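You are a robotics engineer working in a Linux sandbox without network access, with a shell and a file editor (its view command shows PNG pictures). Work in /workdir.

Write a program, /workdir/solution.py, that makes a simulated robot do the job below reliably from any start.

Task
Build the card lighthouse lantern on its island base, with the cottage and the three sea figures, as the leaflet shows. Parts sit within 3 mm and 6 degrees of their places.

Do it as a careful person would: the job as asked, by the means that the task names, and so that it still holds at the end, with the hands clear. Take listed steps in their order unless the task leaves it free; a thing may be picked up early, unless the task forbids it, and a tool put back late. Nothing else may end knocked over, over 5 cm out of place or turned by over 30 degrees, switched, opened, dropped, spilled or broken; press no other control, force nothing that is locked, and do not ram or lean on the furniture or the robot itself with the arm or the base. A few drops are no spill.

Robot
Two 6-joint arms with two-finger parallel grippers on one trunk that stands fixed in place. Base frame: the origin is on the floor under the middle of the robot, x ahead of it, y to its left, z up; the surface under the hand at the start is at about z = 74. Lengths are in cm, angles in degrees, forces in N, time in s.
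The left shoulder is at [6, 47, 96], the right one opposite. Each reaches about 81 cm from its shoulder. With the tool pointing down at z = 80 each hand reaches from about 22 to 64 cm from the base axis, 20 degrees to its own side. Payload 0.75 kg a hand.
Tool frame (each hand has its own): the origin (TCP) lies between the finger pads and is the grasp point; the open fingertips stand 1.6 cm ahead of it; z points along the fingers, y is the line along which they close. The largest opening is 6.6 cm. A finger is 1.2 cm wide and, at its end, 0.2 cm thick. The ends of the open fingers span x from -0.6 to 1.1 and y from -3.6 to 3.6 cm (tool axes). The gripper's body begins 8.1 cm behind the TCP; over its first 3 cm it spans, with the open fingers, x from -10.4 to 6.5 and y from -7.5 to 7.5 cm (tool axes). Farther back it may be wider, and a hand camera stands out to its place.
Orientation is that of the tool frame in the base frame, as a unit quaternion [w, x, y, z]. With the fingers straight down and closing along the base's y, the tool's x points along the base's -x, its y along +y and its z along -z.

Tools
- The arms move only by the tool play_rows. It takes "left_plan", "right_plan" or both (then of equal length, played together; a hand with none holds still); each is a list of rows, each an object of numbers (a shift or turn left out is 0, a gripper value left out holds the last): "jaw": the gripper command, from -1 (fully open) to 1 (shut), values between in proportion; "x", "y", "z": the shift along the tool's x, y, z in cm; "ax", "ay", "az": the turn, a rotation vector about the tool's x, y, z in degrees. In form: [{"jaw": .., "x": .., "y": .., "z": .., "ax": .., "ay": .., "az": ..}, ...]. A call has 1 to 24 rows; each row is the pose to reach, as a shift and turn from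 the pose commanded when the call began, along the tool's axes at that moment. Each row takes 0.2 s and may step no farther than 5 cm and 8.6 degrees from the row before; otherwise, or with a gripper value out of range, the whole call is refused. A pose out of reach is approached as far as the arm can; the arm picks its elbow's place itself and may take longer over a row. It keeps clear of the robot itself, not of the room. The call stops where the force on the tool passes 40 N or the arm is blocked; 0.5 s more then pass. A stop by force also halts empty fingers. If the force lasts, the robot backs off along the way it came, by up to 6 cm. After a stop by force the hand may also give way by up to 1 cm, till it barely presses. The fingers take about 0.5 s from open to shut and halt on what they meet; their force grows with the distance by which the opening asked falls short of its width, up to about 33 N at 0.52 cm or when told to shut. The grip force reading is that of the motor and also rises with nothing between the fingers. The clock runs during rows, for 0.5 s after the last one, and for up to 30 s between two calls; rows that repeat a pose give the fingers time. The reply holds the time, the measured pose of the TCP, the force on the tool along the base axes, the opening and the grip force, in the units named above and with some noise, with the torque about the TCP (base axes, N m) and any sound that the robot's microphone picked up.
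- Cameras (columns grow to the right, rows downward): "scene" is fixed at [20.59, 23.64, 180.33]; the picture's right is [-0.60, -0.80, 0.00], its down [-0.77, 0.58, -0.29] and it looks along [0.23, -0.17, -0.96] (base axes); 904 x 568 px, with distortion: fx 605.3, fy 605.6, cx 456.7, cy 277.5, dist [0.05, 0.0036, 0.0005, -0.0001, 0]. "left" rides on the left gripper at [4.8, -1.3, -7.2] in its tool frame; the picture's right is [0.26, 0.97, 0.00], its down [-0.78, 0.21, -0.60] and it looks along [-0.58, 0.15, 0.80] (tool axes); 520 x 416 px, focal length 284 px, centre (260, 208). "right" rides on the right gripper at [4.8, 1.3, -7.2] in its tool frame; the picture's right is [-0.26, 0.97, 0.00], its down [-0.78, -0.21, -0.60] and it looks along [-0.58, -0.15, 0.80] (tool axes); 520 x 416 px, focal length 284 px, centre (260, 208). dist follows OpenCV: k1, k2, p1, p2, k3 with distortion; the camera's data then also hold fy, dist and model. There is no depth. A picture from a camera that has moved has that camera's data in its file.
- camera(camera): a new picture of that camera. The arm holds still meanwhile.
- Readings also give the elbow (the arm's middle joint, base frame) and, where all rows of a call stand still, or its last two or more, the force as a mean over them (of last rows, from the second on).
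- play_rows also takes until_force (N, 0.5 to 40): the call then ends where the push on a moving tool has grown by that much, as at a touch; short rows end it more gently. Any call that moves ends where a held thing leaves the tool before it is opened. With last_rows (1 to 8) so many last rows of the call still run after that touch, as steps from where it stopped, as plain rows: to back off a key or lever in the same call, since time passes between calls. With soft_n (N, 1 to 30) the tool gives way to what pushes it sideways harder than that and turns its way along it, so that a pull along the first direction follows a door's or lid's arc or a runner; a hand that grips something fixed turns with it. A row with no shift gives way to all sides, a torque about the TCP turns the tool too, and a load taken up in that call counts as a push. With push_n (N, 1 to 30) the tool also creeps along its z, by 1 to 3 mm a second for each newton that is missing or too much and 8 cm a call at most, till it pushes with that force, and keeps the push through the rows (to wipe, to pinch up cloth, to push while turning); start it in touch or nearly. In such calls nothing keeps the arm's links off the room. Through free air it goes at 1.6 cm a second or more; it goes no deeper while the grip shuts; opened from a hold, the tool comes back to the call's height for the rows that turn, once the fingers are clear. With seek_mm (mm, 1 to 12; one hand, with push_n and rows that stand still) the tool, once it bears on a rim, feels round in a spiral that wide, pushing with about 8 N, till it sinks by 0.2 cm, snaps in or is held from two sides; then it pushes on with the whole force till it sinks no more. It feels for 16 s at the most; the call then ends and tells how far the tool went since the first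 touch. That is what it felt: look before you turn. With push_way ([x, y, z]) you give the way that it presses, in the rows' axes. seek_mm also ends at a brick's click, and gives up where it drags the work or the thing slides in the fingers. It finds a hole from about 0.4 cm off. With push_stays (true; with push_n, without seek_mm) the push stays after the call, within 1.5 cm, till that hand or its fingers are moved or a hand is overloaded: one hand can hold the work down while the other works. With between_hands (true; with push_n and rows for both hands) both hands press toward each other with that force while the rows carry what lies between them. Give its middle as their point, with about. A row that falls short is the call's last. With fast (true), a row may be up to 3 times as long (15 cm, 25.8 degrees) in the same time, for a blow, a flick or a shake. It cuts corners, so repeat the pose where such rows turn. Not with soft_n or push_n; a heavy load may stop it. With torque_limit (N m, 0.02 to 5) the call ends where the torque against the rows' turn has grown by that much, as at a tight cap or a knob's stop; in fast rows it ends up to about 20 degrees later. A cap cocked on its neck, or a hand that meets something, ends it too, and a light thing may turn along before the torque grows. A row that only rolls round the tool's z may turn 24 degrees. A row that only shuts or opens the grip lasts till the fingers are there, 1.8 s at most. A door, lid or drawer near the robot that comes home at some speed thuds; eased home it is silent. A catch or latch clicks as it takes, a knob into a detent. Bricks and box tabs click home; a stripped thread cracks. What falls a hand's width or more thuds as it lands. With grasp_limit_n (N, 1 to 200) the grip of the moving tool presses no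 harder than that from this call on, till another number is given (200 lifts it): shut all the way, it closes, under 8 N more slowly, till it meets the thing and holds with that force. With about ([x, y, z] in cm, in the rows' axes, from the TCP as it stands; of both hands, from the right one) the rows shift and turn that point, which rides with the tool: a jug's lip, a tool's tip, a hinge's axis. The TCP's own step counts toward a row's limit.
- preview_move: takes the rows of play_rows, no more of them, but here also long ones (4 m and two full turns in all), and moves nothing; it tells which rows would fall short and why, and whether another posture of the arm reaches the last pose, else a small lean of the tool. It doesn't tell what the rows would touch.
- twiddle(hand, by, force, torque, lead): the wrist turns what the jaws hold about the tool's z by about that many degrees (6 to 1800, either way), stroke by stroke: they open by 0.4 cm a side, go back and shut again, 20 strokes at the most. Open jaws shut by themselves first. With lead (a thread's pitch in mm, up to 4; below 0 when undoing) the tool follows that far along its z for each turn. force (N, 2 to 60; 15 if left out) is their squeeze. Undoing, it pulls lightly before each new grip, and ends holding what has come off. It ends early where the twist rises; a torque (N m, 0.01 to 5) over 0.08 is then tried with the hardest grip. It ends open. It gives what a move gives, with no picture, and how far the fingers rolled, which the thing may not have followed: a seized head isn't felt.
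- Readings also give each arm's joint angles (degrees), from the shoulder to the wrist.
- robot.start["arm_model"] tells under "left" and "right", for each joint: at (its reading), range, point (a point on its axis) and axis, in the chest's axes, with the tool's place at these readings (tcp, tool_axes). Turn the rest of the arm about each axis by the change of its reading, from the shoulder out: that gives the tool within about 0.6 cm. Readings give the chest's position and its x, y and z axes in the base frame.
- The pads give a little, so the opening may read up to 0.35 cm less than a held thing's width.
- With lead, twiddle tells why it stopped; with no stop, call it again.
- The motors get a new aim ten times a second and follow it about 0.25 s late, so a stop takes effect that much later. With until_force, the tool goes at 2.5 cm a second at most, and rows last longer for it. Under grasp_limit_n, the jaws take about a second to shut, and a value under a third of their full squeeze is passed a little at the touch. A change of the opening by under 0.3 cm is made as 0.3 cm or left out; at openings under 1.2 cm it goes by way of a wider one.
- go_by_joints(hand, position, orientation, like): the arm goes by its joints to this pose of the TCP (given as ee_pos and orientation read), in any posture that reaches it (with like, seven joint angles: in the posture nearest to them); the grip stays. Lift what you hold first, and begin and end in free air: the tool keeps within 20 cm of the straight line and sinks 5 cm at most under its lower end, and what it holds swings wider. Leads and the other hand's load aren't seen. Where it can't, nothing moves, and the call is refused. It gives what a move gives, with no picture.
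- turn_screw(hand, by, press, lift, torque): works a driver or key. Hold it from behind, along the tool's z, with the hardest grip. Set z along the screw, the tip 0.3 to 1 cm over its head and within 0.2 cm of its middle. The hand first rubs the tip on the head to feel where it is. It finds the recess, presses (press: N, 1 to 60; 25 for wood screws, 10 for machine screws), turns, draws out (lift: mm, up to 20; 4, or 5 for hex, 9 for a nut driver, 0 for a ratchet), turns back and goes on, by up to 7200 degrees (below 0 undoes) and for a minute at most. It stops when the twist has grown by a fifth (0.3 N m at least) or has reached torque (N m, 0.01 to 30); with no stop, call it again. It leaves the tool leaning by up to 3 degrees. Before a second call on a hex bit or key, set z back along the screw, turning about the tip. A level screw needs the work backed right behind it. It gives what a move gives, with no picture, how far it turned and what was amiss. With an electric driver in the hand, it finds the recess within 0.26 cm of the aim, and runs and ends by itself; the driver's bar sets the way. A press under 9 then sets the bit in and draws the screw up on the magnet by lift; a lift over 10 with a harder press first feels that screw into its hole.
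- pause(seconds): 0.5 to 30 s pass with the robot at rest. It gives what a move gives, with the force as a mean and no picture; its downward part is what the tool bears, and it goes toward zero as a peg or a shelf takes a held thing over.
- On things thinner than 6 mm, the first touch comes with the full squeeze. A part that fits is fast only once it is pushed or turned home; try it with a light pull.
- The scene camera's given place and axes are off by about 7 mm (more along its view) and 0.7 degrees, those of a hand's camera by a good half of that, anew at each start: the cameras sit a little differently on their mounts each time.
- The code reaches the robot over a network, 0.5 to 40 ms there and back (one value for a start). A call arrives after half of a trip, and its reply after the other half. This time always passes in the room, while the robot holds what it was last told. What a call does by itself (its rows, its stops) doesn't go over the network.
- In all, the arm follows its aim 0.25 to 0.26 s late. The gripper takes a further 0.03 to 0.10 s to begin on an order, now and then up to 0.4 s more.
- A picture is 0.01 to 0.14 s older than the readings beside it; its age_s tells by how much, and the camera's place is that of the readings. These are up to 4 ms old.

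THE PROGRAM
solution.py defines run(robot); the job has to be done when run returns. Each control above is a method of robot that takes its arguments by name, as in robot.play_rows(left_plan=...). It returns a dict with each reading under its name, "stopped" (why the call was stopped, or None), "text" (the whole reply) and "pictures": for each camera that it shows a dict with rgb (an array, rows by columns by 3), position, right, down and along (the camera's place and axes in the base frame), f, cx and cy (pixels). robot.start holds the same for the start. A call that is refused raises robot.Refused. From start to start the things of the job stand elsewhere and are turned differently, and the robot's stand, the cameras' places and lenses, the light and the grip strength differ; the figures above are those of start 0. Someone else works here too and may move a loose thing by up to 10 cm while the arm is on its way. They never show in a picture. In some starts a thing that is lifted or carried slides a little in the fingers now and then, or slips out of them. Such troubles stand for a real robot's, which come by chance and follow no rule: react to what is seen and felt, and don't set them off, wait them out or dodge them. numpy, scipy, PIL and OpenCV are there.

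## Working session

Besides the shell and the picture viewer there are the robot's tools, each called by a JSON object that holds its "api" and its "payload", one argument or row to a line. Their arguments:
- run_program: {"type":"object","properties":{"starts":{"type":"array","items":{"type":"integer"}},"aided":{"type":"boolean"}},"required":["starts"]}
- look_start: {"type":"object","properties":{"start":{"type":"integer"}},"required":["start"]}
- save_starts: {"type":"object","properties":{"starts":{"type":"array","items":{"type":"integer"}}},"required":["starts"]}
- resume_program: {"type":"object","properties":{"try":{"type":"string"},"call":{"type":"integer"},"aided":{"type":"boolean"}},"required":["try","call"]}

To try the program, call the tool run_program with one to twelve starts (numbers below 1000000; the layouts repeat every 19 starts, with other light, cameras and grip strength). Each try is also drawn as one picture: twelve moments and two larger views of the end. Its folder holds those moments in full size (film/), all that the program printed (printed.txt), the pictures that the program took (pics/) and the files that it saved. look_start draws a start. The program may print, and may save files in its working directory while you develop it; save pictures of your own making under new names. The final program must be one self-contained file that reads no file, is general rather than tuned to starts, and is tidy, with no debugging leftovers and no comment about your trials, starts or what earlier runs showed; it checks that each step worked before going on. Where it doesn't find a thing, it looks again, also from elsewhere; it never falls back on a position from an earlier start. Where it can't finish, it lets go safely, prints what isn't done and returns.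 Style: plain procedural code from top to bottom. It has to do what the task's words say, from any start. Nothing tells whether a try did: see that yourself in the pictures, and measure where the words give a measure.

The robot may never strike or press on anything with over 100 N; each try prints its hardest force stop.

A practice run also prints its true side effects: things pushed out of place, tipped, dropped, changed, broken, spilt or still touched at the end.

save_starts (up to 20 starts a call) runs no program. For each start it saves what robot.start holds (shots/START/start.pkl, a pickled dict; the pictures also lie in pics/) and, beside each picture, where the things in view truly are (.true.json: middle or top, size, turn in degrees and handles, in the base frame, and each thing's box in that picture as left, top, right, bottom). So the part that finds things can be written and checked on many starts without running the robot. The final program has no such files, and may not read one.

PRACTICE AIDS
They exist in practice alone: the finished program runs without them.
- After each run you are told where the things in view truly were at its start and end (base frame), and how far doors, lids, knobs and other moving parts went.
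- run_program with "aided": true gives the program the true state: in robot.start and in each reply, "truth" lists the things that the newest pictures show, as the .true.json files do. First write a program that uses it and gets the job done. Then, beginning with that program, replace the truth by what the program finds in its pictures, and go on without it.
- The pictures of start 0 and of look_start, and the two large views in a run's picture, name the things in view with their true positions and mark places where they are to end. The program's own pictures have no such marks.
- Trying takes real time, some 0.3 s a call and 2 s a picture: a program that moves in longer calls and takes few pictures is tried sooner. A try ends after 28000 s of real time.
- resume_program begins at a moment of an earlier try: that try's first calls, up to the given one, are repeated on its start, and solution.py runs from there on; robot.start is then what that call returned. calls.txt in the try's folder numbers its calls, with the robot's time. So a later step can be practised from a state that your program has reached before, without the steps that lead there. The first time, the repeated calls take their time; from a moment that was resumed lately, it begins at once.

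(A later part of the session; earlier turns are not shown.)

```bash
cd /workdir; cat dev/p5_plan.py dev/p6_grasp.py
```

```text
# ---------------------------------------------------------------- planning

def hull(points, margin):
    """A convex piece as the planes of its faces, moved out by a margin, and points along its edges."""
    shell = ConvexHull(points)
    ends = np.array(points)[shell.simplices]
    rims = np.linspace(ends, np.roll(ends, 1, 1), 4, endpoint=False).reshape(-1, 3)
    return np.unique(shell.equations.round(4), axis=0) - [0, 0, 0, margin], np.unique(rims.round(3), axis=0), margin


def box_corners(x0, x1, y0, y1, z0, z1):
    return [(x, y, z) for x in (x0, x1) for y in (y0, y1) for z in (z0, z1)]


PALM_PIECES = [hull(box_corners(*box), .5) for box in PALM]
FINGER_PIECES = [(sign, hull(np.unique(SHAPES[part + side]['tris'].reshape(-1, 3), axis=0), margin))
                 for part, margin in (('finger_', .05), ('knuckle_', .3)) for side, sign in (('a', 1), ('b', -1))]
SPARSE = {kind: shape['points'][np.unique(np.round(shape['points'] / .35), axis=0, return_index=True)[1]]
          for kind, shape in SHAPES.items()}
BULK = {kind: hull(SPARSE[kind][::3] if kind in ROUND else SPARSE[kind], 0) for kind in ROUND + CARDS + ('roof',)}


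def pieces_of(opening, load=None):
    """The gripper, and a load as (kind, grip), as convex pieces in the tool's frame."""
    placed = [(pose(), piece) for piece in PALM_PIECES]
    placed += [(pose(sign * opening / 2 * Y), piece) for sign, piece in FINGER_PIECES]
    if load:
        placed.append((load[1], BULK[load[0]]))
    planes = [piece[0] @ inv(T) for T, piece in placed]
    return dict(planes=np.vstack(planes).astype(np.float32), starts=np.cumsum([0] + [len(p) for p in planes[:-1]]),
                points=np.vstack([apply(T, piece[1]) for T, piece in placed]),
                margins=np.concatenate([np.full(len(piece[1]), piece[2]) for _, piece in placed]))


def pieces_now(hand):
    return pieces_of(hand['opening'], hand['load'] and (kind_of(hand['load']), hand['grip']))


def clutter(poses):
    """Points on things at these poses and on the card holders."""
    points = [apply(T, SPARSE[kind_of(name)]) for name, T in poses.items() if name != 'island']
    points += [apply(T, SPARSE[kind]) for kind, T, _ in holders()]
    return np.vstack([np.zeros((0, 3))] + points)


def standing(*left_out):
    held = [hand['load'] for hand in hands.values()]
    return {name: thing['pose'] for name, thing in things.items() if name not in left_out and name not in held}


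def arm_points(hand, q, pieces):
    """Points on a gripper, its load and the forearm."""
    T = true_tool(hand, q)
    elbow = apply(pose(hand['shoulder'], q[0] * Z) @ pose(turn=q[1] * Y), LINKS[2])
    forearm = np.linspace(elbow, T[:3, 3] - WRIST * T[:3, 2], 12)[:, None] + 3.5 * np.r_[np.eye(3), -np.eye(3)]
    return np.vstack([apply(T, pieces['points']), forearm.reshape(-1, 3)])


def clearance(T, pieces, points, grounded=True):
    """The free distance round the gripper at this pose, up to 3 cm."""
    own = apply(T, pieces['points'])
    room = min(3, (own[:, 2] - ground(own) - pieces['margins']).min()) if grounded else 3
    near = points[((points > own.min(0) - 3) & (points < own.max(0) + 3)).all(1)]
    if room > 0 and len(near):
        outside = (pieces['planes'] @ inv(T)).astype(np.float32) @ np.c_[near, np.ones(len(near))].T.astype(np.float32)
        room = min(room, np.maximum.reduceat(outside, pieces['starts']).min())
    return room


def leaning(azimuth, lean):
    """The tool pointing down and leaning towards an azimuth, with its camera behind."""
    return pose(turn=azimuth * Z) @ pose(turn=(180 - lean) * Y)


def raised(T, height):
    return pose(height * Z) @ T


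def route(hand, goal):
    """Postures that lead to the goal clear of all things and of the other hand, or None."""
    pieces, far = pieces_now(hand), other(hand)
    points, partner = clutter(standing()), arm_points(far, far['q'], pieces_now(far))

    def room(q):
        T = true_tool(hand, q)
        height = apply(T, pieces['points'])[:, 2].min() - MAT
        return min(clearance(T, pieces, points), clearance(T, pieces, partner, False) - 1.5, height - 5)

    if min(clearance(raised(true_tool(hand, goal), -depth), pieces, partner, False) for depth in (0, 5)) < 2:
        return None
    start = hand['q']
    ends = [(chain(hand, q)[0], min(room(q), 1.5) - .25) for q in (start, goal)]

    def free(a, b):
        for q in between(hand, a, b, 1.5, 5)[:-1] + [b]:
            T = chain(hand, q)[0]
            needed = min(1.3, *(spare + .15 * norm(T[:3, 3] - end[:3, 3]) for end, spare in ends))
            if room(q) < needed:
                return False
        return True

    rng = np.random.default_rng(0)
    up, back = np.array([0, -1, .25, 0, .75, 0]), np.array([0, -1, 1.2, 0, -.2, 0])
    detours = [(0, 0), (4, 0), (0, 8), (9, 0), (6, 10), (16, 0), (0, 22), (14, 14), (25, 10)]
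    for k in range(120):
        if k < len(detours):
            shift = detours[k][0] * up + detours[k][1] * back
            vias = [start + shift, goal + shift][:2 * bool(k)]
        else:
            vias = [q + rng.uniform(0, 20) * up + rng.uniform(0, 25) * back + rng.normal(0, 6, 6) for q in (start, goal)]
        path = [np.clip(q, LOWEST, HIGHEST) for q in vias] + [goal]
        if all(free(a, b) for a, b in zip([start] + path, path)):
            return path
    return None


def travel(hand, goal):
    """Move a hand through free air, if need be after the other one has made way."""
    for _ in range(2):
        path = route(hand, goal)
        note('travel', hand['side'], goal, path and len(path))  #DBG
        if path:
            return drive(hand, path)
        drive(other(hand), route(other(hand), other(hand)['rest']) or [])
    give_up(f"the {hand['side']} hand finds no free way")


def park(hand):
    if norm(hand['q'] - hand['rest']) > 8:
        travel(hand, hand['rest'])


def vantages(hand, target, distances, leans, avoid=np.zeros((0, 3))):
    """Free poses from which the hand's camera has the target between its fingers, with their costs."""
    pieces, points = pieces_of(WIDEST), clutter(standing())
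    ray = hand['mount'][:3, :3] @ unit(np.array([0, -.12, 1]))
    options = []
    for azimuth in range(-120, 121, 15):
        for lean in leans:
            for rank, distance in enumerate(distances):
                T = leaning(azimuth, lean)
                T[:3, 3] = target - apply(T, hand['mount'][:3, 3] + distance * ray)
                cost = strain(posture(hand, T)) + .3 * rank
                if cost < 2.5 and clearance(T, pieces, points) > 1.5 and clearance(T, pieces, avoid, False) > 2.5:
                    options.append((cost, T))
    return sorted(options, key=lambda option: option[0])


def inspect(hand, target, distance, lean, nth, thorough):
    """Search a place on the bench with a hand's camera, if the hand can get a view of it."""
    options = vantages(hand, np.array(target), (distance, distance + 5), (lean, lean + 15))
    if options:
        travel(hand, posture_for(hand, options[min(nth, len(options) - 1)][1]))
        view = look(hand)
        review(view)
        if thorough:
            discover(view, tumbled=True)


def survey():
    """Look where parts were last, then over the whole bench from ever new places, until all are found."""
    rounds = [(32, 5, 0, ((52, 8), (36, 12), (38, 36), (62, 34))),
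              (24, 0, 0, ((52, 18), (34, 6), (34, 28), (46, 42), (62, 6), (66, 28))),
              (26, 20, 3, ((48, 10), (32, 18), (40, 44), (62, 16), (64, 42)))]
    while world['leads']:
        lead = world['leads'].pop()
        for distance, lean, nth in ((30, 5, 0), (26, 15, 4)):
            if missing():
                inspect(hands['left' if lead[1] > -3 else 'right'], lead, distance, lean, nth, nth > 0)
    for number, (distance, lean, nth, spots) in enumerate(rounds):
        for hand in hands.values():
            for x, y in spots:
                if missing():
                    park(other(hand))
                    inspect(hand, (x, y * np.sign(hand['shoulder'][1]), MAT), distance, lean, nth, number > 0)
    world['leads'].clear()


# ---------------------------------------------------------------- seats and grips

def seat(spot, z, entry, support='island', yaw=0, lead=.45, clear=0, drops=(0,)):
    """A part's place on the island, with the heights over it at which it enters, is clear and may be let go.

    The part is lined up by its lead above the entry.
    """
    return dict(pose=pose((*spot, z), yaw * Z), entry=entry, lead=lead, clear=max(entry + lead + 1.5, clear + 2),
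                drops=drops, support=support, final=True)


COTTAGE = np.mean(GABLE_SLOTS, axis=0)
NOTCH = 1.97
LANTERN = DECK + 5 * DRUM['h'] + GALLERY['deck']
SEATS = {
    'gable a': seat(GABLE_SLOTS[0], DECK - 1, 1, yaw=90),
    'gable b': seat(GABLE_SLOTS[1], DECK - 1, 1, yaw=90),
    'wall a': seat(COTTAGE + (1.92, 0), DECK, 4.9, drops=(0, .7, 1.4)),
    'wall b': seat(COTTAGE - (1.92, 0), DECK, 4.9, drops=(0, .7, 1.4)),
    'roof': seat(COTTAGE, DECK + 3.65, .3, clear=2.6),
    **{name: seat(SPIGOT, DECK + k * DRUM['h'], .6, (('island',) + ROUND)[k]) for k, name in enumerate(ROUND[:6])},
    'light': seat(SPIGOT, LANTERN, .6, 'gallery', clear=1.1),
    'glazing': seat(SPIGOT, LANTERN, .6, 'gallery', lead=2.9),
    'dome': seat(SPIGOT, LANTERN + GLAZING['top'] - DOME['z0'], .55, 'glazing'),
    **{name: seat(spot, DECK - 1, 1) for name, spot in FIGURE_SLOTS.items()}}

# The point of the tool that meets a part, and for each kind its width and the places where it may be met.
CONTACT = np.array([.36, 0, 1.15])
GRIPS = dict(
    gable=(.2, [(0, 0, 5.3)]), wall=(.2, [(0, y, 3.35) for y in (0, -1.3, 1.3)]), roof=(1.41, [(0, 0, 4.25)]),
    **{name: (2 * radius - .22, [(0, 0, 2.)]) for name, radius in zip(ROUND, DRUMS)},
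    gallery=(5.66, [(0, 0, 1.2)]), light=(2.4, [(0, 0, 1.6)]), glazing=(3.99, [(0, 0, 3.85)]),
    dome=(4.6, [(0, 0, 1.35)]), whale=(.2, [(0, 0, 3.5)]), seahorse=(.2, [(0, 0, 4.9)]), boat=(.2, [(0, 0, 4.5)]))


def seated(name):
    return things.get(name, {}).get('seated', False)


def seat_of(name):
    """Where a part belongs, going by the part that bears it where that is in place."""
    entry = SEATS[name]
    if seated(entry['support']):
        T = things[entry['support']]['pose'] @ inv(SEATS[entry['support']]['pose']) @ entry['pose']
        return dict(entry, pose=T)
    return dict(entry, pose=things['island']['pose'] @ entry['pose'])


def spins(kind):
    """The turns about its upright axis that leave a part as it was."""
    count = 24 if kind in ROUND else 1 if kind in FIGURE_SLOTS else 2
    return [pose(turn=360 * k / count * Z) for k in range(count)]


def grips(kind):
    """Poses of the tool on a part, and what speaks against each."""
    azimuths = (0,) if kind in ROUND else (0, 90) if kind == 'roof' else (90, -90) if kind in FIGURE_SLOTS else (90,)
    leans = np.arange(-175, 180, 10) if kind in ROUND else np.arange(-60, 61, 5)
    return [(pose(place) @ leaning(azimuth, lean) @ pose(-CONTACT), .1 * bool(k) + .4 * (min(abs(lean), 90) / 45) ** 2)
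            for k, place in enumerate(GRIPS[kind][1]) for azimuth in azimuths for lean in leans]


def loose_opening(kind):
    return min(GRIPS[kind][0] + 1.2, WIDEST)


def way_out(T):
    """The upward direction in which open fingers leave a part."""
    return unit(Z - T[2, 1] * T[:3, 1])


def awkwardness(hand, T, pieces, points, clear, worst=np.inf):
    """What speaks against the tool coming down to this pose from so far above it."""
    if T[2, 2] > -.35 or abs(T[2, 1]) > .6:
        return np.inf
    cost = strain(posture(hand, T)) + 4 * T[2, 1] ** 2
    if cost < worst:
        above = pose(clear * way_out(T)) @ T
        cost += strain(posture(hand, above)) / 2
    if cost < worst:
        room = min(clearance(T, pieces, points), clearance(above, pieces, points))
        return cost + 2 * max(.9 - room, 0) ** 2 if room > .1 else np.inf
    return np.inf


def best_spin(hand, kind, T, grip, pieces, points, clear):
    """The least awkward of the tool poses that hold a part at pose T in this grip."""
    best = (np.inf, T @ grip)
    for spin in spins(kind):
        cost = awkwardness(hand, T @ spin @ grip, pieces, points, clear, best[0])
        best = min(best, (cost, T @ spin @ grip), key=lambda entry: entry[0])
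    return best


def ratings(kind, T, scene, clear, heights=(0,)):
    """For each hand and grip, how awkward it is to take or leave a part at this pose."""
    pieces, points = pieces_of(loose_opening(kind)), clutter(scene)
    if kind == 'roof':
        points = np.vstack([points, apply(T, SPARSE[kind][SPARSE[kind][:, 2] < 3])])
    return np.array([[min(best_spin(hand, kind, raised(T, h), grip, pieces, points, clear - h)[0] + .2 * h for h in heights)
                      + cost / 2 for grip, cost in grips(kind)] for hand in hands.values()])


def resting_places(name, scene):
    """Free places where a part may be set down, to be taken anew."""
    kind, kit = kind_of(name), things['island']['pose']
    if kind in CARDS:
        free = [figure for figure in FIGURE_SLOTS if kind in FIGURE_SLOTS and figure != kind
                and all(norm(T[:2, 3] - seat_of(figure)['pose'][:2, 3]) > 2 for T in scene.values() if T is not kit)]
        return [dict(seat_of(figure), final=False) for figure in free]
    points, spots = clutter(scene), []
    grid = apply(kit, [(x, y, 0) for x in range(-16, 8, 2) for y in range(-14, 29, 2) if x < -12 or y > 18])
    merit = np.minimum(norm(grid[:, None, :2] - points[::5, :2], axis=-1).min(1, initial=99), 9) - .04 * norm(grid[:, :2] - (38, 4), axis=1)
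    for _ in range(3):
        spots.append(grid[merit.argmax()])
        merit[norm(grid - spots[-1], axis=1) < 9] = -9
    if kind == 'roof':
        turns = [pose(turn=yaw * Z) for yaw in range(0, 180, 45)]
    else:
        turns = [pose()] + [pose(turn=yaw * Z) @ pose(turn=90 * Y) for yaw in range(0, 360, 45)] * bool(things[name]['pose'][2, 2] < .5)
    places = []
    for spot in spots:
        for T in turns:
            shift = spot - apply(T, SHAPES[kind]['centre']) * (1, 1, 0) - apply(T, SPARSE[kind])[:, 2].min() * Z
            places.append(dict(seat((0, 0), 0, 0, clear=1), pose=pose(shift) @ T, final=False))
    return places


def plan(name, scene, early=None):
    """The next move of a part on its way to the seat: cost, hand, grip and the place to leave it.

    Where no good grip serves both ends, the part goes by way of one or two resting places.  With an
    early scene, it has to go to a resting place now, and on to its seat in the later scene.
    """
    kind, goal = kind_of(name), seat_of(name)
    last = ratings(kind, goal['pose'], scene, goal['clear'], goal['drops'])
    first = ratings(kind, things[name]['pose'], early or scene, 4)
    options = [] if early else [((first + last).min(), first + last, goal)]
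    if early or options[0][0] > 4:
        places = resting_places(name, {**scene, **(early or {})} if kind in CARDS else early or scene)
        stages = [ratings(kind, place['pose'], scene, place['clear']) for place in places]
        onward = [(stage + last).min() for stage in stages]
        for stage, direct, place in zip(stages, onward, places):
            rest = min(direct, min((stage + second).min() + cost + 2 for second, cost in zip(stages, onward)))
            options.append(((first + stage).min() + rest + 1.5, first + stage, place))
    cost, table, place = min(options, key=lambda option: option[0], default=(np.inf, first, goal))
    side, number = np.unravel_index(table.argmin(), table.shape)
    return cost, list(hands.values())[side], grips(kind)[number][0], place


def scene_before(name):
    """The bench as it will be when a part's turn comes."""
    before = STEPS[:STEPS.index(name)]
    return {**standing(name), **{done: seat_of(done)['pose'] for done in before}}
```

```bash
cd /workdir; cat dev/p7_work.py dev/p9_run.py dev/m_all.py dev/hooks.py dev/build.py
```

```text
# ---------------------------------------------------------------- taking and leaving

def holding(hand):
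    width = GRIPS[kind_of(hand['load'])][0]
    return max(width - .6, .035) < hand['opening'] < width + .3


def approach(hand, name, grip):
    """Look at a part from close by and bring the open fingers round it. Returns the tool's pose on the part."""
    kind = kind_of(name)
    pieces, points = pieces_of(loose_opening(kind)), clutter(standing(name))
    hold = inv(things[name]['pose']) @ best_spin(hand, kind, things[name]['pose'], grip, pieces, points, 4)[1]
    T = things[name]['pose'] @ hold
    way, focus = way_out(T), pose(CONTACT)
    wide = min(clearance(pose(h * way) @ T, pieces_of(WIDEST), points) for h in (0, 4)) > .7
    set_jaws(hand, WIDEST if wide else loose_opening(kind))
    travel(hand, posture_for(hand, pose(4 * way - 3 * T[:3, 2]) @ T))
    for attempt in range(3):
        view, planned = look(hand), T
        if not confirm([view], name):
            forget(name)
        review(view)
        T = things[name]['pose'] @ hold if name in things else pose()
        if world['leads'] or norm(gap(T, planned) / np.repeat([2, 12], 3)) > 1:
            give_up(f'things by the {kind} are not where they were')
        if attempt and norm(astray(hand, pose(2.6 * way) @ T, focus)) < .5:
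            break
        steer(hand, pose(2.6 * way) @ T, focus, .2, way)
    come_in(hand, T, way, 2.6)
    if kind in CARDS and abs(astray(hand, T, focus)[1]) > .08:
        steer(hand, T, focus, (.25, .08, .25), way)
    return hold


def take(hand, name, grip):
    """Grip a part and lift it."""
    kind, hold = kind_of(name), approach(hand, name, grip)
    miss = gap(inv(hand['tool']) @ things[name]['pose'] @ hold @ pose(CONTACT), pose(CONTACT))
    note('  grasp miss', miss, truth(name))  #DBG
    if norm(miss[:3]) > .6:
        give_up(f'the hand did not reach the {kind}')
    set_jaws(hand, 0, 200 if kind in CARDS else 10)
    hand.update(load=name, grip=pose(CONTACT + miss[:3] * (1, 0, 1), miss[3:] * Y) @ pose(-CONTACT) @ inv(hold))
    note('  gripped', name, hand['opening'])  #DBG
    if not holding(hand):
        doubt(name, .3, 5)
        let_go(hand)
        give_up(f'the {kind} was not gripped')
    if things[name].pop('racked', False):
        world['empty holders'].append((holder_of(kind), things[name]['pose'], None))
    believe(name, hand['tool'] @ hand['grip'], .02, .3)
    doubt_grip(hand)
    creep(hand, 3.5 * Z, foot(hand))


def foot(hand):
    return things[hand['load']]['pose'][:3, 3]


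def neighbours(name, T):
    """The two parts of the model that are nearest to a pose."""
    built = [part for part, thing in things.items() if thing.get('seated') and part != name]
    return sorted((part for part in built if norm(middle(part) - T[:3, 3]) < 6.5),
                  key=lambda part: norm(middle(part) - T[:3, 3]))[:2]


def insight(hand, tool, name, fixed):
    """How much a picture from this pose of a hand tells about a part's place against fixed things."""
    view, bodies = dict(hand['lens'], pose=tool @ hand['mount']), scenery(hand, tool)
    spread = np.zeros((6, 6))
    for names in ([name], fixed):
        points, _, normals, _ = outline(view, [b for b in bodies if b['name'] in names],
                                        [b for b in bodies if b['name'] not in names], 6, np.array([-2., 2.]))
        J = np.einsum('ni,nij->nj', normals, flow(view, points, things[name]['pose'][:3, 3]))
        spread += inv(J.T @ J + inv(spread_of(.5, 5)))
    return inv(spread + spread_of(.01, .2))


def post_watch(hand, name, T):
    """Bring the free hand's camera to where it best sees a part meet its place, the tool at pose T."""
    far = other(hand)
    set_jaws(far, WIDEST)
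    sweep = np.vstack([arm_points(hand, posture_for(hand, raised(T, h)), pieces_now(hand)) for h in (0, 4, 8)])
    spot = (T @ hand['grip'])[:3, 3]
    hand['tool'] = raised(T, 1)
    things[name]['pose'] = hand['tool'] @ hand['grip']
    fixed = ['island'] + neighbours(name, T @ hand['grip'])
    own, options = insight(hand, hand['tool'], name, fixed), []
    for cost, tool in vantages(far, spot + 1.5 * Z, (17, 21, 26), (5, 20, 35), sweep)[:40]:
        spread = inv(own + insight(far, tool, name, fixed))
        options.append((cost + 40 * np.sqrt(np.trace(spread[:3, :3]) + np.trace(spread[3:5, 3:5]) * .05 ** 2), tool))
    refresh()
    for cost, tool in sorted(options, key=lambda option: option[0])[:4]:
        path = route(far, posture_for(far, tool))
        note('  watch', cost, tool[:3, 3] - spot, path and len(path))  #DBG
        if path:
            drive(far, path)
            return [hand, far]
    park(far)
    return [hand]


def watch(eyes, name):
    """Look at a part, and at what it joins, with these hands."""
    views = [look(hand) for hand in eyes]
    for part in neighbours(name, things[name]['pose']):
        for view in views:
            sight(view, part)
    return confirm(views, name)


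def check_load(eyes):
    """Make sure of how the part lies in the hand: it may have slid."""
    hand = eyes[0]
    for scale in (4, 8, 8):
        if holding(hand) and watch(eyes, hand['load']):
            return
        doubt_grip(hand, scale)
    give_up(f"the {kind_of(hand['load'])} is not seen in the hand")


def aim(hand, height):
    """The pose of the tool that has the held part so high over its place."""
    support, place = hand['target']
    return raised(things[support]['pose'] @ place @ inv(hand['grip']), height)


def miss(hand, height):
    """The way from the held part to so high over its place."""
    return (aim(hand, height) @ hand['grip'])[:3, 3] - foot(hand)


def wiggle(hand, level):
    """Shake waist and wrist, so that a part which bears on a rim slips down to a level."""
    middle_command = hand['command']
    for size, press in ((1, 0), (1.7, .15)):
        for waist, wrist in ((.33, 0), (-.33, 0), (0, .8), (0, -.8), (0, 0)):
            glide(hand, middle_command + (size * waist, press, 0, 0, size * wrist, 0))
            note('    wiggle', size, waist, wrist, miss(hand, 0))  #DBG
            if foot(hand)[2] < level:
                return True
    return False


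def lower(hand, height, guided=True):
    """Lower the held part in short steps, straight at its place or on the shoulder's arc. Returns whether it got down."""
    while miss(hand, height)[2] < -.12:
        way = miss(hand, height)
        drop = way[2] / np.ceil(-way[2] / .9)
        level = foot(hand)[2] + drop + .13
        ease(hand, np.r_[way[:2], drop] if guided else drop * slant(hand, foot(hand)), foot(hand))
        note('  lowered' if guided else '  dipped', hand['load'], miss(hand, height))  #DBG
        if foot(hand)[2] > level and not wiggle(hand, level):
            return False
    return True


def poise(eyes, place):
    """Hold the part over the mouth of its place, on the arc along which the shoulder will lower it there."""
    hand, kind = eyes[0], kind_of(eyes[0]['load'])
    tolerance = np.array((.045, .045, .22) if kind in CARDS else (.1, .1, .22) if kind == 'roof' else (.06, .06, .22))
    for _ in range(5):
        check_load(eyes)
        q = posture_for(hand, aim(hand, place['entry']))
        q[1] += place['lead'] / leverage(hand, foot(hand))[2, 1]
        if strain(q) == np.inf:
            give_up(f'the {kind} has turned in the hand')
        frame = pose(foot(hand))
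        frame[:3, 2] = slant(hand, foot(hand))
        T, focus = true_tool(hand, q), inv(hand['tool']) @ frame
        note('  seen', hand['load'], astray(hand, T, focus), gap(T, hand['tool'])[3:], truth(hand['load']))  #DBG
        if norm(astray(hand, T, focus) / tolerance) < 1.3:
            return
        steer(hand, T, focus, tolerance)


def enter(eyes, place):
    """Bring the held part into the mouth of its place."""
    hand = eyes[0]
    for _ in range(4):
        poise(eyes, place)
        if lower(hand, max(place['entry'] - .35, 0), guided=False):
            return
        ease(hand, miss(hand, place['entry'] + place['lead'] + .5)[2] * slant(hand, foot(hand)), foot(hand))
        doubt_grip(hand)
    give_up(f"the {kind_of(hand['load'])} does not go in")


def choose_place(hand, places):
    """The first of some places that the held part can be put in, with the tool's pose there and the drop left."""
    kind = kind_of(hand['load'])
    pieces, points = pieces_of(loose_opening(kind)), clutter(standing())
    for place in places:
        options = [(*best_spin(hand, kind, raised(place['pose'], drop), inv(hand['grip']), pieces, points, place['clear'] - drop), drop)
                   for drop in place['drops']]
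        cost, T, drop = min(options, key=lambda option: option[0] + .2 * option[2])
        if cost < np.inf:
            return place, T, drop
    give_up(f'the {kind} is held so that it cannot be put down')


def leave(hand, places):
    """Lower the held part into a place, let go and see whether it sits there."""
    name, (place, T, drop) = hand['load'], choose_place(hand, places)
    support = things[place['support']]
    target = inv(support['pose']) @ raised(T, -drop) @ hand['grip']
    hand['target'] = place['support'], target
    travel(hand, posture_for(hand, aim(hand, place['clear'] + .5)))
    doubt_grip(hand)
    eyes = post_watch(hand, name, T)
    come_in(hand, aim(hand, place['clear']))
    enter(eyes, place)
    if place['entry'] > NOTCH:
        lower(hand, NOTCH + 1)
        watch(eyes, name)
        note('  straddling', miss(hand, NOTCH + 1), truth(hand['load']))  #DBG
        lower(hand, NOTCH + .35)
    lower(hand, drop)
    watch(eyes, name)  #DBG
    note('  in', name, miss(hand, drop), hand['q'], truth(name))  #DBG
    let_go(hand)
    believe(name, support['pose'] @ target, .15, 3)
    if not watch(eyes, name):
        forget(name)
        give_up(f'the {kind_of(name)} is not where it was put')
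    offset = inv(support['pose'] @ target) @ things[name]['pose']
    note('  left', name, offset[:3, 3], turn_of(offset), truth(name))  #DBG
    if place['final'] and norm(offset[:3, 3]) < .25 and angle(offset[:3, 2], Z) < 5:
        things[name].update(seated=True, score=2)
        if name in ROUND:
            pin(name, support['pose'] @ target, (.03, .03, .015), (.2, .2, 90))


def let_go(hand):
    name, hand['load'] = hand['load'], None
    set_jaws(hand, loose_opening(kind_of(name)))
    creep(hand, 4 * way_out(hand['tool']), apply(hand['tool'], CONTACT))
    if clearance(hand['tool'], pieces_of(WIDEST), clutter(standing())) > .5:
        set_jaws(hand, WIDEST)


# ---------------------------------------------------------------- the job

def begin(robot):
    for state in (hands, things, world):
        state.clear()
    unknowns = max(rows.stop for rows in ROWS.values())
    world.update({'robot': robot, 'spread': np.zeros((unknowns, unknowns)), 'empty holders': [], 'leads': []})
    for side in ('left', 'right'):
        shoulder = np.add(robot.start['arm_model'][side]['point'][1], robot.start['chest position'])
        signs = np.where([1, 0, 0, 1, 0, 1], -np.sign(shoulder[1]), 1)
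        hands[side] = dict(side=side, shoulder=shoulder, signs=signs, error=np.zeros(18), load=None, jaw=-1., sag=SAG)
        world['spread'][ROWS[side], ROWS[side]] = np.diag(ARM_DOUBT ** 2)
    take_readings(robot.start)
    for side, hand in hands.items():
        view, outward = view_of(robot.start['pictures'][side]), np.sign(hand['shoulder'][1])
        mount = inv(hand['tool']) @ view['pose']
        hand.update(mount=mount, lens=view, mount_spread=spread_of(.35, .25), seen_at=hand['q'],
                    rest=posture(hand, pose((33, 33 * outward, 98)) @ leaning(-25 * outward, 10)))
        find_mount(hand, view)
    for hand in hands.values():
        glide(hand, hand['q'] + SAG)


def sort_cards():
    """Of two equal cards, take first the one that stands in the way of the other."""
    for a, b in (STEPS[0:2], STEPS[2:4]):
        if middle(a)[1] > middle(b)[1]:
            first, second = things[a]['pose'], things[b]['pose']
            believe(a, second, .2, 1.5)
            believe(b, first, .2, 1.5)


def laden():
    return next((hand for hand in hands.values() if hand['load']), None)


def move(name, scene, early=None):
    """Take a part and put it in its seat, or in a resting place on its way there."""
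    cost, hand, grip, place = plan(name, scene, early)
    note('PLAN', name, cost, hand['side'], angle(-Z, grip[:3, 2]), place['final'], place['pose'][:3, 3])  #DBG
    if cost == np.inf:
        give_up(f'the {kind_of(name)} cannot be reached')
    hand['place'] = place
    take(hand, name, grip)
    leave(hand, [place])


def make_room(turn):
    """Move out now any later part that the growing model would put out of reach."""
    for name in loose():
        if name != turn and kind_of(name) not in CARDS and not things[name].get('reachable'):
            things[name]['reachable'] = True
            scene = scene_before(name)
            cost = plan(name, scene)[0]
            note('  outlook', name, cost)  #DBG
            if cost > 5 and plan(name, scene, standing(name))[0] < cost - 1:
                move(name, scene, standing(name))


def advance(name):
    """Do what is next for the part whose turn it is."""
    hand = laden()
    if hand:
        leave(hand, [hand['place']] + resting_places(hand['load'], standing()))
        return
    if world['leads'] or name not in things:
        survey()
    if name not in things:
        give_up(f'the {kind_of(name)} is not found')
    make_room(name)
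    move(name, standing(name))


def recover():
    """After a setback, get both hands under control and up into free air."""
    for hand in hands.values():
        if hand['command'] is None:
            glide(hand, hand['q'] + SAG)
        name = hand['load']
        if name and not holding(hand):
            let_go(hand)
            doubt(name, .5, 8)
            if not confirm([look(hand), look(other(hand))], name):
                forget(name)
        for _ in range(2):
            if clearance(hand['tool'], pieces_now(hand), clutter(standing())) < 1.5:
                creep(hand, 3.5 * way_out(hand['tool']), apply(hand['tool'], CONTACT))


def run(robot):
    begin(robot)
    survey()
    if 'island' in missing(): return
    for n in things: note('FOUND', n, middle(n), turn_of(things[n]['pose']), things[n]['score'], truth(n))  #DBG
    pin('island', things['island']['pose'], .001, .001)
    if not set(missing()) & set(STEPS[:4]): sort_cards()
    for group in (STEPS[:5], ROUND, STEPS[-3:-2], STEPS[-2:-1], STEPS[-1:]):
        for name in group:
            for _ in range(5):
                try:
                    advance(name)
                except (RuntimeError, robot.Refused) as trouble:
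                    print(name, trouble); note('TROUBLE', name, trouble)
                    recover()
                if seated(name): break
            else:
                if laden(): let_go(laden())
                break
    print('not seated', [n for n in STEPS if not seated(n)])


import pickle as _pk, time as _tm, os as _os
_D = dict(n=0, t0=_tm.time(), t=0, truth={}, calls=0, log=None)
_NAME={'widest tower drum':'drum1','wide tower drum':'drum2','medium tower drum':'drum3','narrow tower drum':'drum4','narrowest tower drum':'drum5','tower gallery':'gallery','battery tea light':'light','lantern glazing':'glazing','lantern dome':'dome','cottage roof':'roof','cottage gable':'gable','cottage wall':'wall','whale figure':'whale','seahorse figure':'seahorse','boat figure':'boat'}
def _fmt(x):
    if isinstance(x, (float, np.floating)): return f'{x:.2f}'
    if isinstance(x, np.ndarray): return '[' + ' '.join(f'{v:.2f}' for v in x.ravel()) + ']'
    return str(x)
def note(*a):
    print(f"{_D['calls']}|{_D['t']:.0f}|{_tm.time()-_D['t0']:.0f}", *map(_fmt, a), file=_D['log'], flush=True)
def state():
    return dict(hands={s: {k: (v.copy() if isinstance(v, np.ndarray) else v) for k, v in h.items() if k != 'lens'} for s, h in hands.items()},
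                things={n: {k: v for k, v in t.items() if k != 'shape'} for n, t in things.items()},
                world=_pk.loads(_pk.dumps({k: v for k, v in world.items() if k != 'robot'})))
def keep(view):
    _D['n'] += 1
    note('PIC', _D['n'], view['hand']['side'], view['gain'])
    _pk.dump(dict(state(), image=view['image'].astype('u1'), side=view['hand']['side'], f=view['f'], centre=view['centre'], gain=view['gain'], truth=_D['truth']), open(f"s{_D['n']:03d}.pk", 'wb'))
def truth(name):
    c = [t for t in _D['truth'] or [] if _NAME.get(t['name']) == kind_of(name)]
    if not c or name not in things: return None
    t = min(c, key=lambda t: norm(middle(name) - t['centre']))
    return t['centre'], t['yaw'], t['tilt']
class _Spy:
    def __init__(self, robot): self.r = robot; self.start = robot.start; self.Refused = robot.Refused; _D['truth'] = robot.start.get('truth')
    def __getattr__(self, k):
        def call(**kw):
            r = getattr(self.r, k)(**kw); _D['calls'] += 1; _D['t'] = r.get('t', _D['t']); _D['truth'] = r.get('truth', _D['truth']); _D['last'] = r
            if k == 'camera' and _D['n'] == 2: note('CAMKEYS', list(r), r['text'][:300])
            extra = [l for l in r['text'].split('\n') if any(w in l.lower() for w in ('sound', 'heard', 'short', 'left the', 'microphone'))]
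            if extra: note('TEXT', extra)
            return r
        return call
_run = run
def run(robot):
    _D.update(log=open('log.txt', 'w'), t0=_tm.time(), n=0, calls=0)
    try:
        _run(_Spy(robot))
    finally:
        note('END'); _pk.dump(state(), open('end.pk', 'wb'))
import sys,re,os
D=os.path.dirname(os.path.abspath(__file__))+'/'
def rd(n): return open(D+n).read()
def source(main='p9_main.py',final=False,hooks=True):
    s=rd('p0_head.py')+rd('p1_shapes.py').replace('@@SHAPES@@',rd('p1b_dims.py').replace('@@SPLIT@@','').lstrip('\n'))+'\n\n'
    for p in ('p2_vision.py','p3_arm.py','p4_belief.py','p5_plan.py','p6_grasp.py','p7_work.py','p9_run.py',main):
        if p and os.path.exists(D+p): s+=rd(p)
    if final: return re.sub(r'(?m)^.*#DBG\n','',s).rstrip('\n')+'\n'
    return s+(rd('hooks.py') if hooks else '')
if __name__=='__main__':
    a=sys.argv[1:]; open('/workdir/solution.py','w').write(source(*( [a[0]] if a and a[0]!='final' else []),final='final' in a))
```

```bash
cd /workdir; for s in 5 9; do echo == $s; grep -n -E "FORGET|SURPRISE|TROUBLE|PLAN" runs/021_start$s/log.txt | cut -c1-200 | head -70; done
```

```text
== 5
150:27|84|116 PLAN gable a 0.54 right 35.00 True [54.71 -4.50 75.46]
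216:68|141|178 PLAN gable b 0.47 right 25.00 True [54.72 -10.02 75.47]
285:115|198|238 PLAN wall a 1.51 right 40.00 True [56.63 -7.26 76.47]
371:151|238|294 PLAN wall b 0.63 right 25.00 True [52.79 -7.27 76.47]
461:195|285|359 PLAN roof 0.41 right 30.00 True [54.71 -7.26 80.12]
521:228|327|403 PLAN drum1 0.27 left 25.00 True [54.51 4.16 76.46]
529:232|336|408 FORGET light [33.65 38.84 75.32] ([34.0, 38.8, 75.5], 33.0, 0)
531:232|336|408 TROUBLE drum1 things by the drum1 are not where they were
544:237|347|417 PLAN drum1 0.27 left 25.00 True [54.51 4.16 76.46]
602:277|399|471 PLAN drum2 0.31 left 25.00 True [54.48 4.17 79.05]
622:284|413|481 FORGET light [33.67 38.69 75.51] ([34.0, 38.8, 75.5], 33.0, 0)
625:284|413|481 TROUBLE drum2 things by the drum2 are not where they were
637:290|427|490 PLAN drum2 0.31 left 25.00 True [54.48 4.17 79.05]
656:297|439|498 FORGET light [33.65 38.40 75.25] ([34.0, 38.8, 75.5], 33.0, 0)
659:297|439|499 TROUBLE drum2 things by the drum2 are not where they were
671:303|453|508 PLAN drum2 0.31 left 25.00 True [54.48 4.17 79.05]
689:311|464|517 TROUBLE drum2 the hand did not reach the drum2
690:312|467|520 PLAN drum2 0.31 left 25.00 True [54.48 4.17 79.05]
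708:319|480|528 FORGET light [33.64 38.39 75.22] ([34.0, 38.8, 75.5], 33.0, 0)
711:319|480|528 TROUBLE drum2 things by the drum2 are not where they were
723:325|492|537 PLAN drum2 0.31 left 25.00 True [54.48 4.17 79.05]
742:332|504|544 FORGET light [33.65 38.44 75.29] ([34.0, 38.8, 75.5], 33.0, 0)
745:332|504|545 TROUBLE drum2 things by the drum2 are not where they were
757:338|518|552 PLAN whale 1.10 right 40.00 True [47.69 5.54 75.46]
895:431|597|710 TROUBLE whale the whale does not go in
1009:504|655|824 PLAN seahorse 0.28 right 25.00 True [47.71 -2.08 75.46]
1101:572|718|928 PLAN boat 0.04 right 10.00 True [47.72 -9.69 75.47]
== 9
108:16|58|96 PLAN light 3.33 right 35.00 False [38.46 8.24 74.90]
158:49|103|136 PLAN gable a 0.60 right 35.00 True [54.94 -4.07 75.46]
258:111|169|217 PLAN gable b 0.56 right 30.00 True [54.99 -9.58 75.46]
340:162|228|286 PLAN wall a 1.79 right 40.00 True [56.89 -6.81 76.46]
442:208|277|348 PLAN wall b 0.76 right 25.00 True [53.05 -6.84 76.46]
535:251|321|409 PLAN roof 0.43 right 30.00 True [54.97 -6.82 80.11]
593:281|361|453 PLAN drum1 0.28 left 25.00 True [54.69 4.59 76.46]
645:313|399|494 PLAN drum2 0.32 left 25.00 True [54.71 4.60 79.06]
662:321|410|503 FORGET gallery [31.38 25.84 75.83] ([31.6, 25.7, 75.8], -16.0, 24)
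664:321|410|506 TROUBLE drum2 things by the drum2 are not where they were
672:325|425|516 PLAN drum2 0.32 left 25.00 True [54.71 4.60 79.06]
688:332|439|525 FORGET gallery [31.39 25.86 75.85] ([31.6, 25.7, 75.8], -16.0, 24)
690:332|439|527 TROUBLE drum2 things by the drum2 are not where they were
698:336|452|536 PLAN drum2 0.32 left 25.00 True [54.71 4.60 79.06]
714:343|466|545 FORGET gallery [31.40 25.86 75.86] ([31.6, 25.7, 75.8], -16.0, 24)
716:343|466|548 TROUBLE drum2 things by the drum2 are not where they were
724:347|480|557 PLAN drum2 0.32 left 25.00 True [54.71 4.60 79.06]
740:354|494|566 FORGET gallery [31.39 25.86 75.85] ([31.6, 25.7, 75.8], -16.0, 24)
742:354|494|568 TROUBLE drum2 things by the drum2 are not where they were
750:358|507|577 PLAN drum2 0.32 left 25.00 True [54.71 4.60 79.06]
766:365|521|588 FORGET gallery [31.39 25.85 75.86] ([31.6, 25.7, 75.8], -16.0, 24)
768:365|521|591 TROUBLE drum2 things by the drum2 are not where they were
776:369|535|600 PLAN whale 1.31 right 40.00 True [47.87 5.93 75.46]
842:419|589|679 PLAN seahorse 0.31 right 25.00 True [47.93 -1.68 75.46]
902:462|635|743 PLAN boat 0.04 right 10.00 True [47.99 -9.30 75.46]
```

```bash
cd /workdir; sed -n 602,626p runs/021_start5/log.txt | cut -c1-200; echo; sed -n 672,690p runs/021_start5/log.txt | cut -c1-200; echo; sed -n 645,665p runs/021_start9/log.txt | cut -c1-200
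```

```text
277|399|471 PLAN drum2 0.31 left 25.00 True [54.48 4.17 79.05]
278|402|472 travel left [-52.10 45.54 63.54 16.72 89.50 -142.12] None
279|405|474 travel left [-52.10 45.54 63.54 16.72 89.50 -142.12] 3
281|410|476 PIC 79 left [1.19 1.17 1.23]
281|410|477   sight left island 1.00 46 [0.02 -0.06 -0.02 -0.27 0.02 0.03] sd [0.12 0.11 0.12 0.26 0.27 0.27]
281|410|477   sight left drum2 0.99 199 [-0.01 -0.03 0.10 -0.20 0.05 -2.93] sd [0.91 0.91 0.80 15.88 15.88 15.96]
281|410|477   sight left drum2 0.99 182 [-0.00 0.00 -0.00 0.02 -0.00 0.21] sd [0.01 0.04 0.06 0.42 0.40 1.64]
281|410|477   sight left drum4 0.98 135 [0.08 -0.08 0.10 -1.43 -0.53 5.02] sd [0.68 0.69 0.61 12.01 12.01 12.11]
281|410|477   sight left drum5 0.99 74 [-0.02 0.02 -0.00 1.02 0.86 -4.52] sd [0.91 0.91 0.80 15.88 15.88 16.07]
281|410|478   sight left gallery 0.86 253 [0.11 -0.28 0.28 -0.59 0.42 0.31] sd [0.46 0.46 0.45 8.52 8.52 8.78]
283|413|479    steer [-0.09 -0.02 0.17] [0.01 0.15 0.21 0.05 -0.12 -0.01]
284|413|479 PIC 80 left [1.05 1.03 1.07]
284|413|479   sight left island 1.00 48 [-0.03 -0.02 -0.00 -0.15 0.06 -0.01] sd [0.10 0.10 0.11 0.21 0.22 0.23]
284|413|480   sight left drum2 0.99 213 [-0.03 0.01 -0.06 -0.01 0.04 0.39] sd [0.04 0.05 0.06 0.32 0.32 1.21]
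284|413|480   sight left drum2 0.99 213 [-0.00 0.01 -0.02 -0.02 0.01 0.16] sd [0.01 0.03 0.03 0.23 0.24 0.85]
284|413|480   sight left drum4 1.00 79 [0.01 0.02 -0.02 -0.31 0.26 2.02] sd [0.07 0.06 0.09 1.03 0.52 3.07]
284|413|480   sight left drum5 1.00 26 [0.03 0.02 -0.04 0.12 0.14 -0.63] sd [0.15 0.15 0.18 0.71 0.58 2.62]
284|413|481   sight left gallery 0.80 187 [0.02 -0.06 0.02 0.13 0.12 1.02] sd [0.07 0.20 0.13 0.54 0.61 4.06]
284|413|481   sight left light 0.37 30 [-0.08 0.25 0.01 -3.06 0.41 -1.53] sd [0.36 0.35 0.31 6.14 6.17 7.13]
284|413|481   sight left light 0.44 31 [-0.04 0.33 -0.05 -2.09 -1.94 -1.08] sd [0.49 0.49 0.43 8.58 8.61 9.32]
284|413|481 FORGET light [33.67 38.69 75.51] ([34.0, 38.8, 75.5], 33.0, 0)
284|413|481   identify [34.75 33.75 76.70] False light 0.26 0
284|413|481   identify [34.00 37.75 76.70] False light 0.29 0
284|413|481 TROUBLE drum2 things by the drum2 are not where they were
285|417|483 travel left [-31.21 10.65 102.43 4.04 69.30 -137.37] 1

304|456|509 travel left [-35.71 44.26 65.76 -16.40 87.33 139.39] 1
306|459|511 PIC 87 left [1.11 1.07 1.11]
306|459|511   sight left island 0.99 69 [0.00 -0.07 0.01 -0.08 -0.24 0.02] sd [0.12 0.10 0.12 0.26 0.26 0.26]
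306|459|511   sight left drum2 0.99 186 [0.05 0.07 0.03 0.31 -0.25 0.87] sd [0.35 0.35 0.31 6.01 6.01 6.04]
306|459|512   sight left drum2 0.99 196 [0.00 0.00 0.00 -0.01 -0.02 0.14] sd [0.04 0.02 0.06 0.42 0.41 1.68]
306|459|512   sight left drum4 0.93 154 [0.20 0.15 0.18 0.53 0.87 -2.68] sd [0.35 0.36 0.32 6.03 6.02 6.22]
306|459|512   sight left gallery 0.82 351 [-0.03 0.08 -0.05 0.12 -0.10 -0.43] sd [0.07 0.07 0.07 0.30 0.34 1.29]
306|459|513   sight left dome 0.92 181 [0.05 0.11 0.06 -1.26 -0.17 -1.56] sd [1.25 1.28 1.05 21.12 21.12 21.60]
308|462|514    steer [-0.05 0.05 -0.01] [-0.04 0.25 0.07 -0.10 0.10 -0.06]
309|462|514 PIC 88 left [0.99 0.96 0.99]
309|462|514   sight left island 0.92 46 [0.03 -0.03 0.00 0.05 -0.09 -0.06] sd [0.06 0.07 0.09 0.17 0.20 0.17]
309|462|514   sight left drum2 0.85 166 [-0.00 0.03 -0.05 -0.06 0.25 -0.13] sd [0.04 0.03 0.05 0.32 0.32 1.20]
309|462|514   sight left drum2 0.85 167 [-0.00 0.00 -0.01 -0.03 0.14 -0.08] sd [0.02 0.01 0.03 0.24 0.24 0.92]
309|462|515   sight left drum4 0.89 131 [0.00 -0.02 -0.04 0.59 0.07 -2.27] sd [0.11 0.04 0.08 1.06 0.81 3.71]
309|462|515   sight left gallery 0.68 82 [-0.02 -0.00 0.01 0.08 0.04 0.08] sd [0.04 0.03 0.04 0.25 0.26 1.11]
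309|462|515   sight left dome 0.89 175 [-0.01 -0.02 -0.01 -0.09 0.04 0.65] sd [0.05 0.06 0.07 0.47 0.47 2.83]
311|464|517   grasp miss [0.33 -0.56 0.68 0.89 -0.17 -0.71] ([40.4, 13.3, 77.7], 117.0, 33)
311|464|517 TROUBLE drum2 the hand did not reach the drum2
312|467|520 PLAN drum2 0.31 left 25.00 True [54.48 4.17 79.05]

313|399|494 PLAN drum2 0.32 left 25.00 True [54.71 4.60 79.06]
314|402|494 travel left [-4.23 21.35 109.18 -23.41 67.27 141.21] 3
316|405|497 PIC 91 left [1.07 1.08 1.11]
316|405|497   sight left island 0.98 105 [-0.10 0.10 -0.06 -0.26 0.11 -0.03] sd [0.21 0.12 0.21 0.27 0.27 0.27]
316|405|497   sight left drum2 0.98 188 [-0.04 0.02 -0.10 0.62 0.43 2.53] sd [0.60 0.61 0.55 10.44 10.45 10.91]
316|405|497   sight left drum2 0.98 198 [-0.00 0.00 0.00 -0.00 0.00 0.47] sd [0.03 0.04 0.06 0.42 0.45 1.75]
316|405|497   sight left drum4 0.96 73 [-0.01 0.00 -0.14 1.53 0.39 0.59] sd [0.60 0.63 0.55 10.43 10.42 11.30]
316|405|498   sight left gallery 0.58 197 [0.13 -0.05 0.33 -0.05 1.04 1.16] sd [0.55 0.56 0.55 10.59 10.41 10.68]
318|408|499    steer [-0.05 -0.10 0.18] [0.00 0.45 0.03 -0.02 0.16 0.08]
320|410|500    steer [-0.10 -0.01 0.06] [-0.10 0.44 0.07 0.02 0.17 -0.14]
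321|410|500 PIC 92 left [0.96 0.96 1.00]
321|410|500   sight left island 0.93 42 [0.03 0.07 -0.09 -0.05 0.09 0.11] sd [0.11 0.07 0.11 0.17 0.21 0.18]
321|410|501   sight left drum2 0.78 157 [-0.01 -0.03 -0.02 -0.07 -0.05 0.24] sd [0.05 0.05 0.06 0.32 0.34 1.24]
321|410|501   sight left drum2 0.78 160 [-0.00 -0.01 -0.01 -0.02 -0.03 0.15] sd [0.02 0.02 0.03 0.24 0.26 0.93]
321|410|501   sight left drum4 0.95 91 [-0.01 0.07 0.08 -0.77 -0.35 -0.13] sd [0.17 0.45 0.18 1.27 1.21 7.72]
321|410|502   sight left gallery 0.25 72 [-0.07 -0.12 -0.07 -0.35 0.44 -0.40] sd [0.10 0.15 0.10 2.41 0.56 5.71]
321|410|503   sight left gallery 0.26 80 [-0.21 -0.36 -0.22 -1.73 2.52 -8.32] sd [0.33 0.35 0.32 6.47 6.03 8.28]
321|410|503 FORGET gallery [31.38 25.84 75.83] ([31.6, 25.7, 75.8], -16.0, 24)
321|410|506   identify [33.25 27.75 76.70] False gallery 0.23 0.13
321|410|506 TROUBLE drum2 things by the drum2 are not where they were
322|417|509 travel left [-49.59 18.42 89.87 0.56 75.22 -141.95] 1
```

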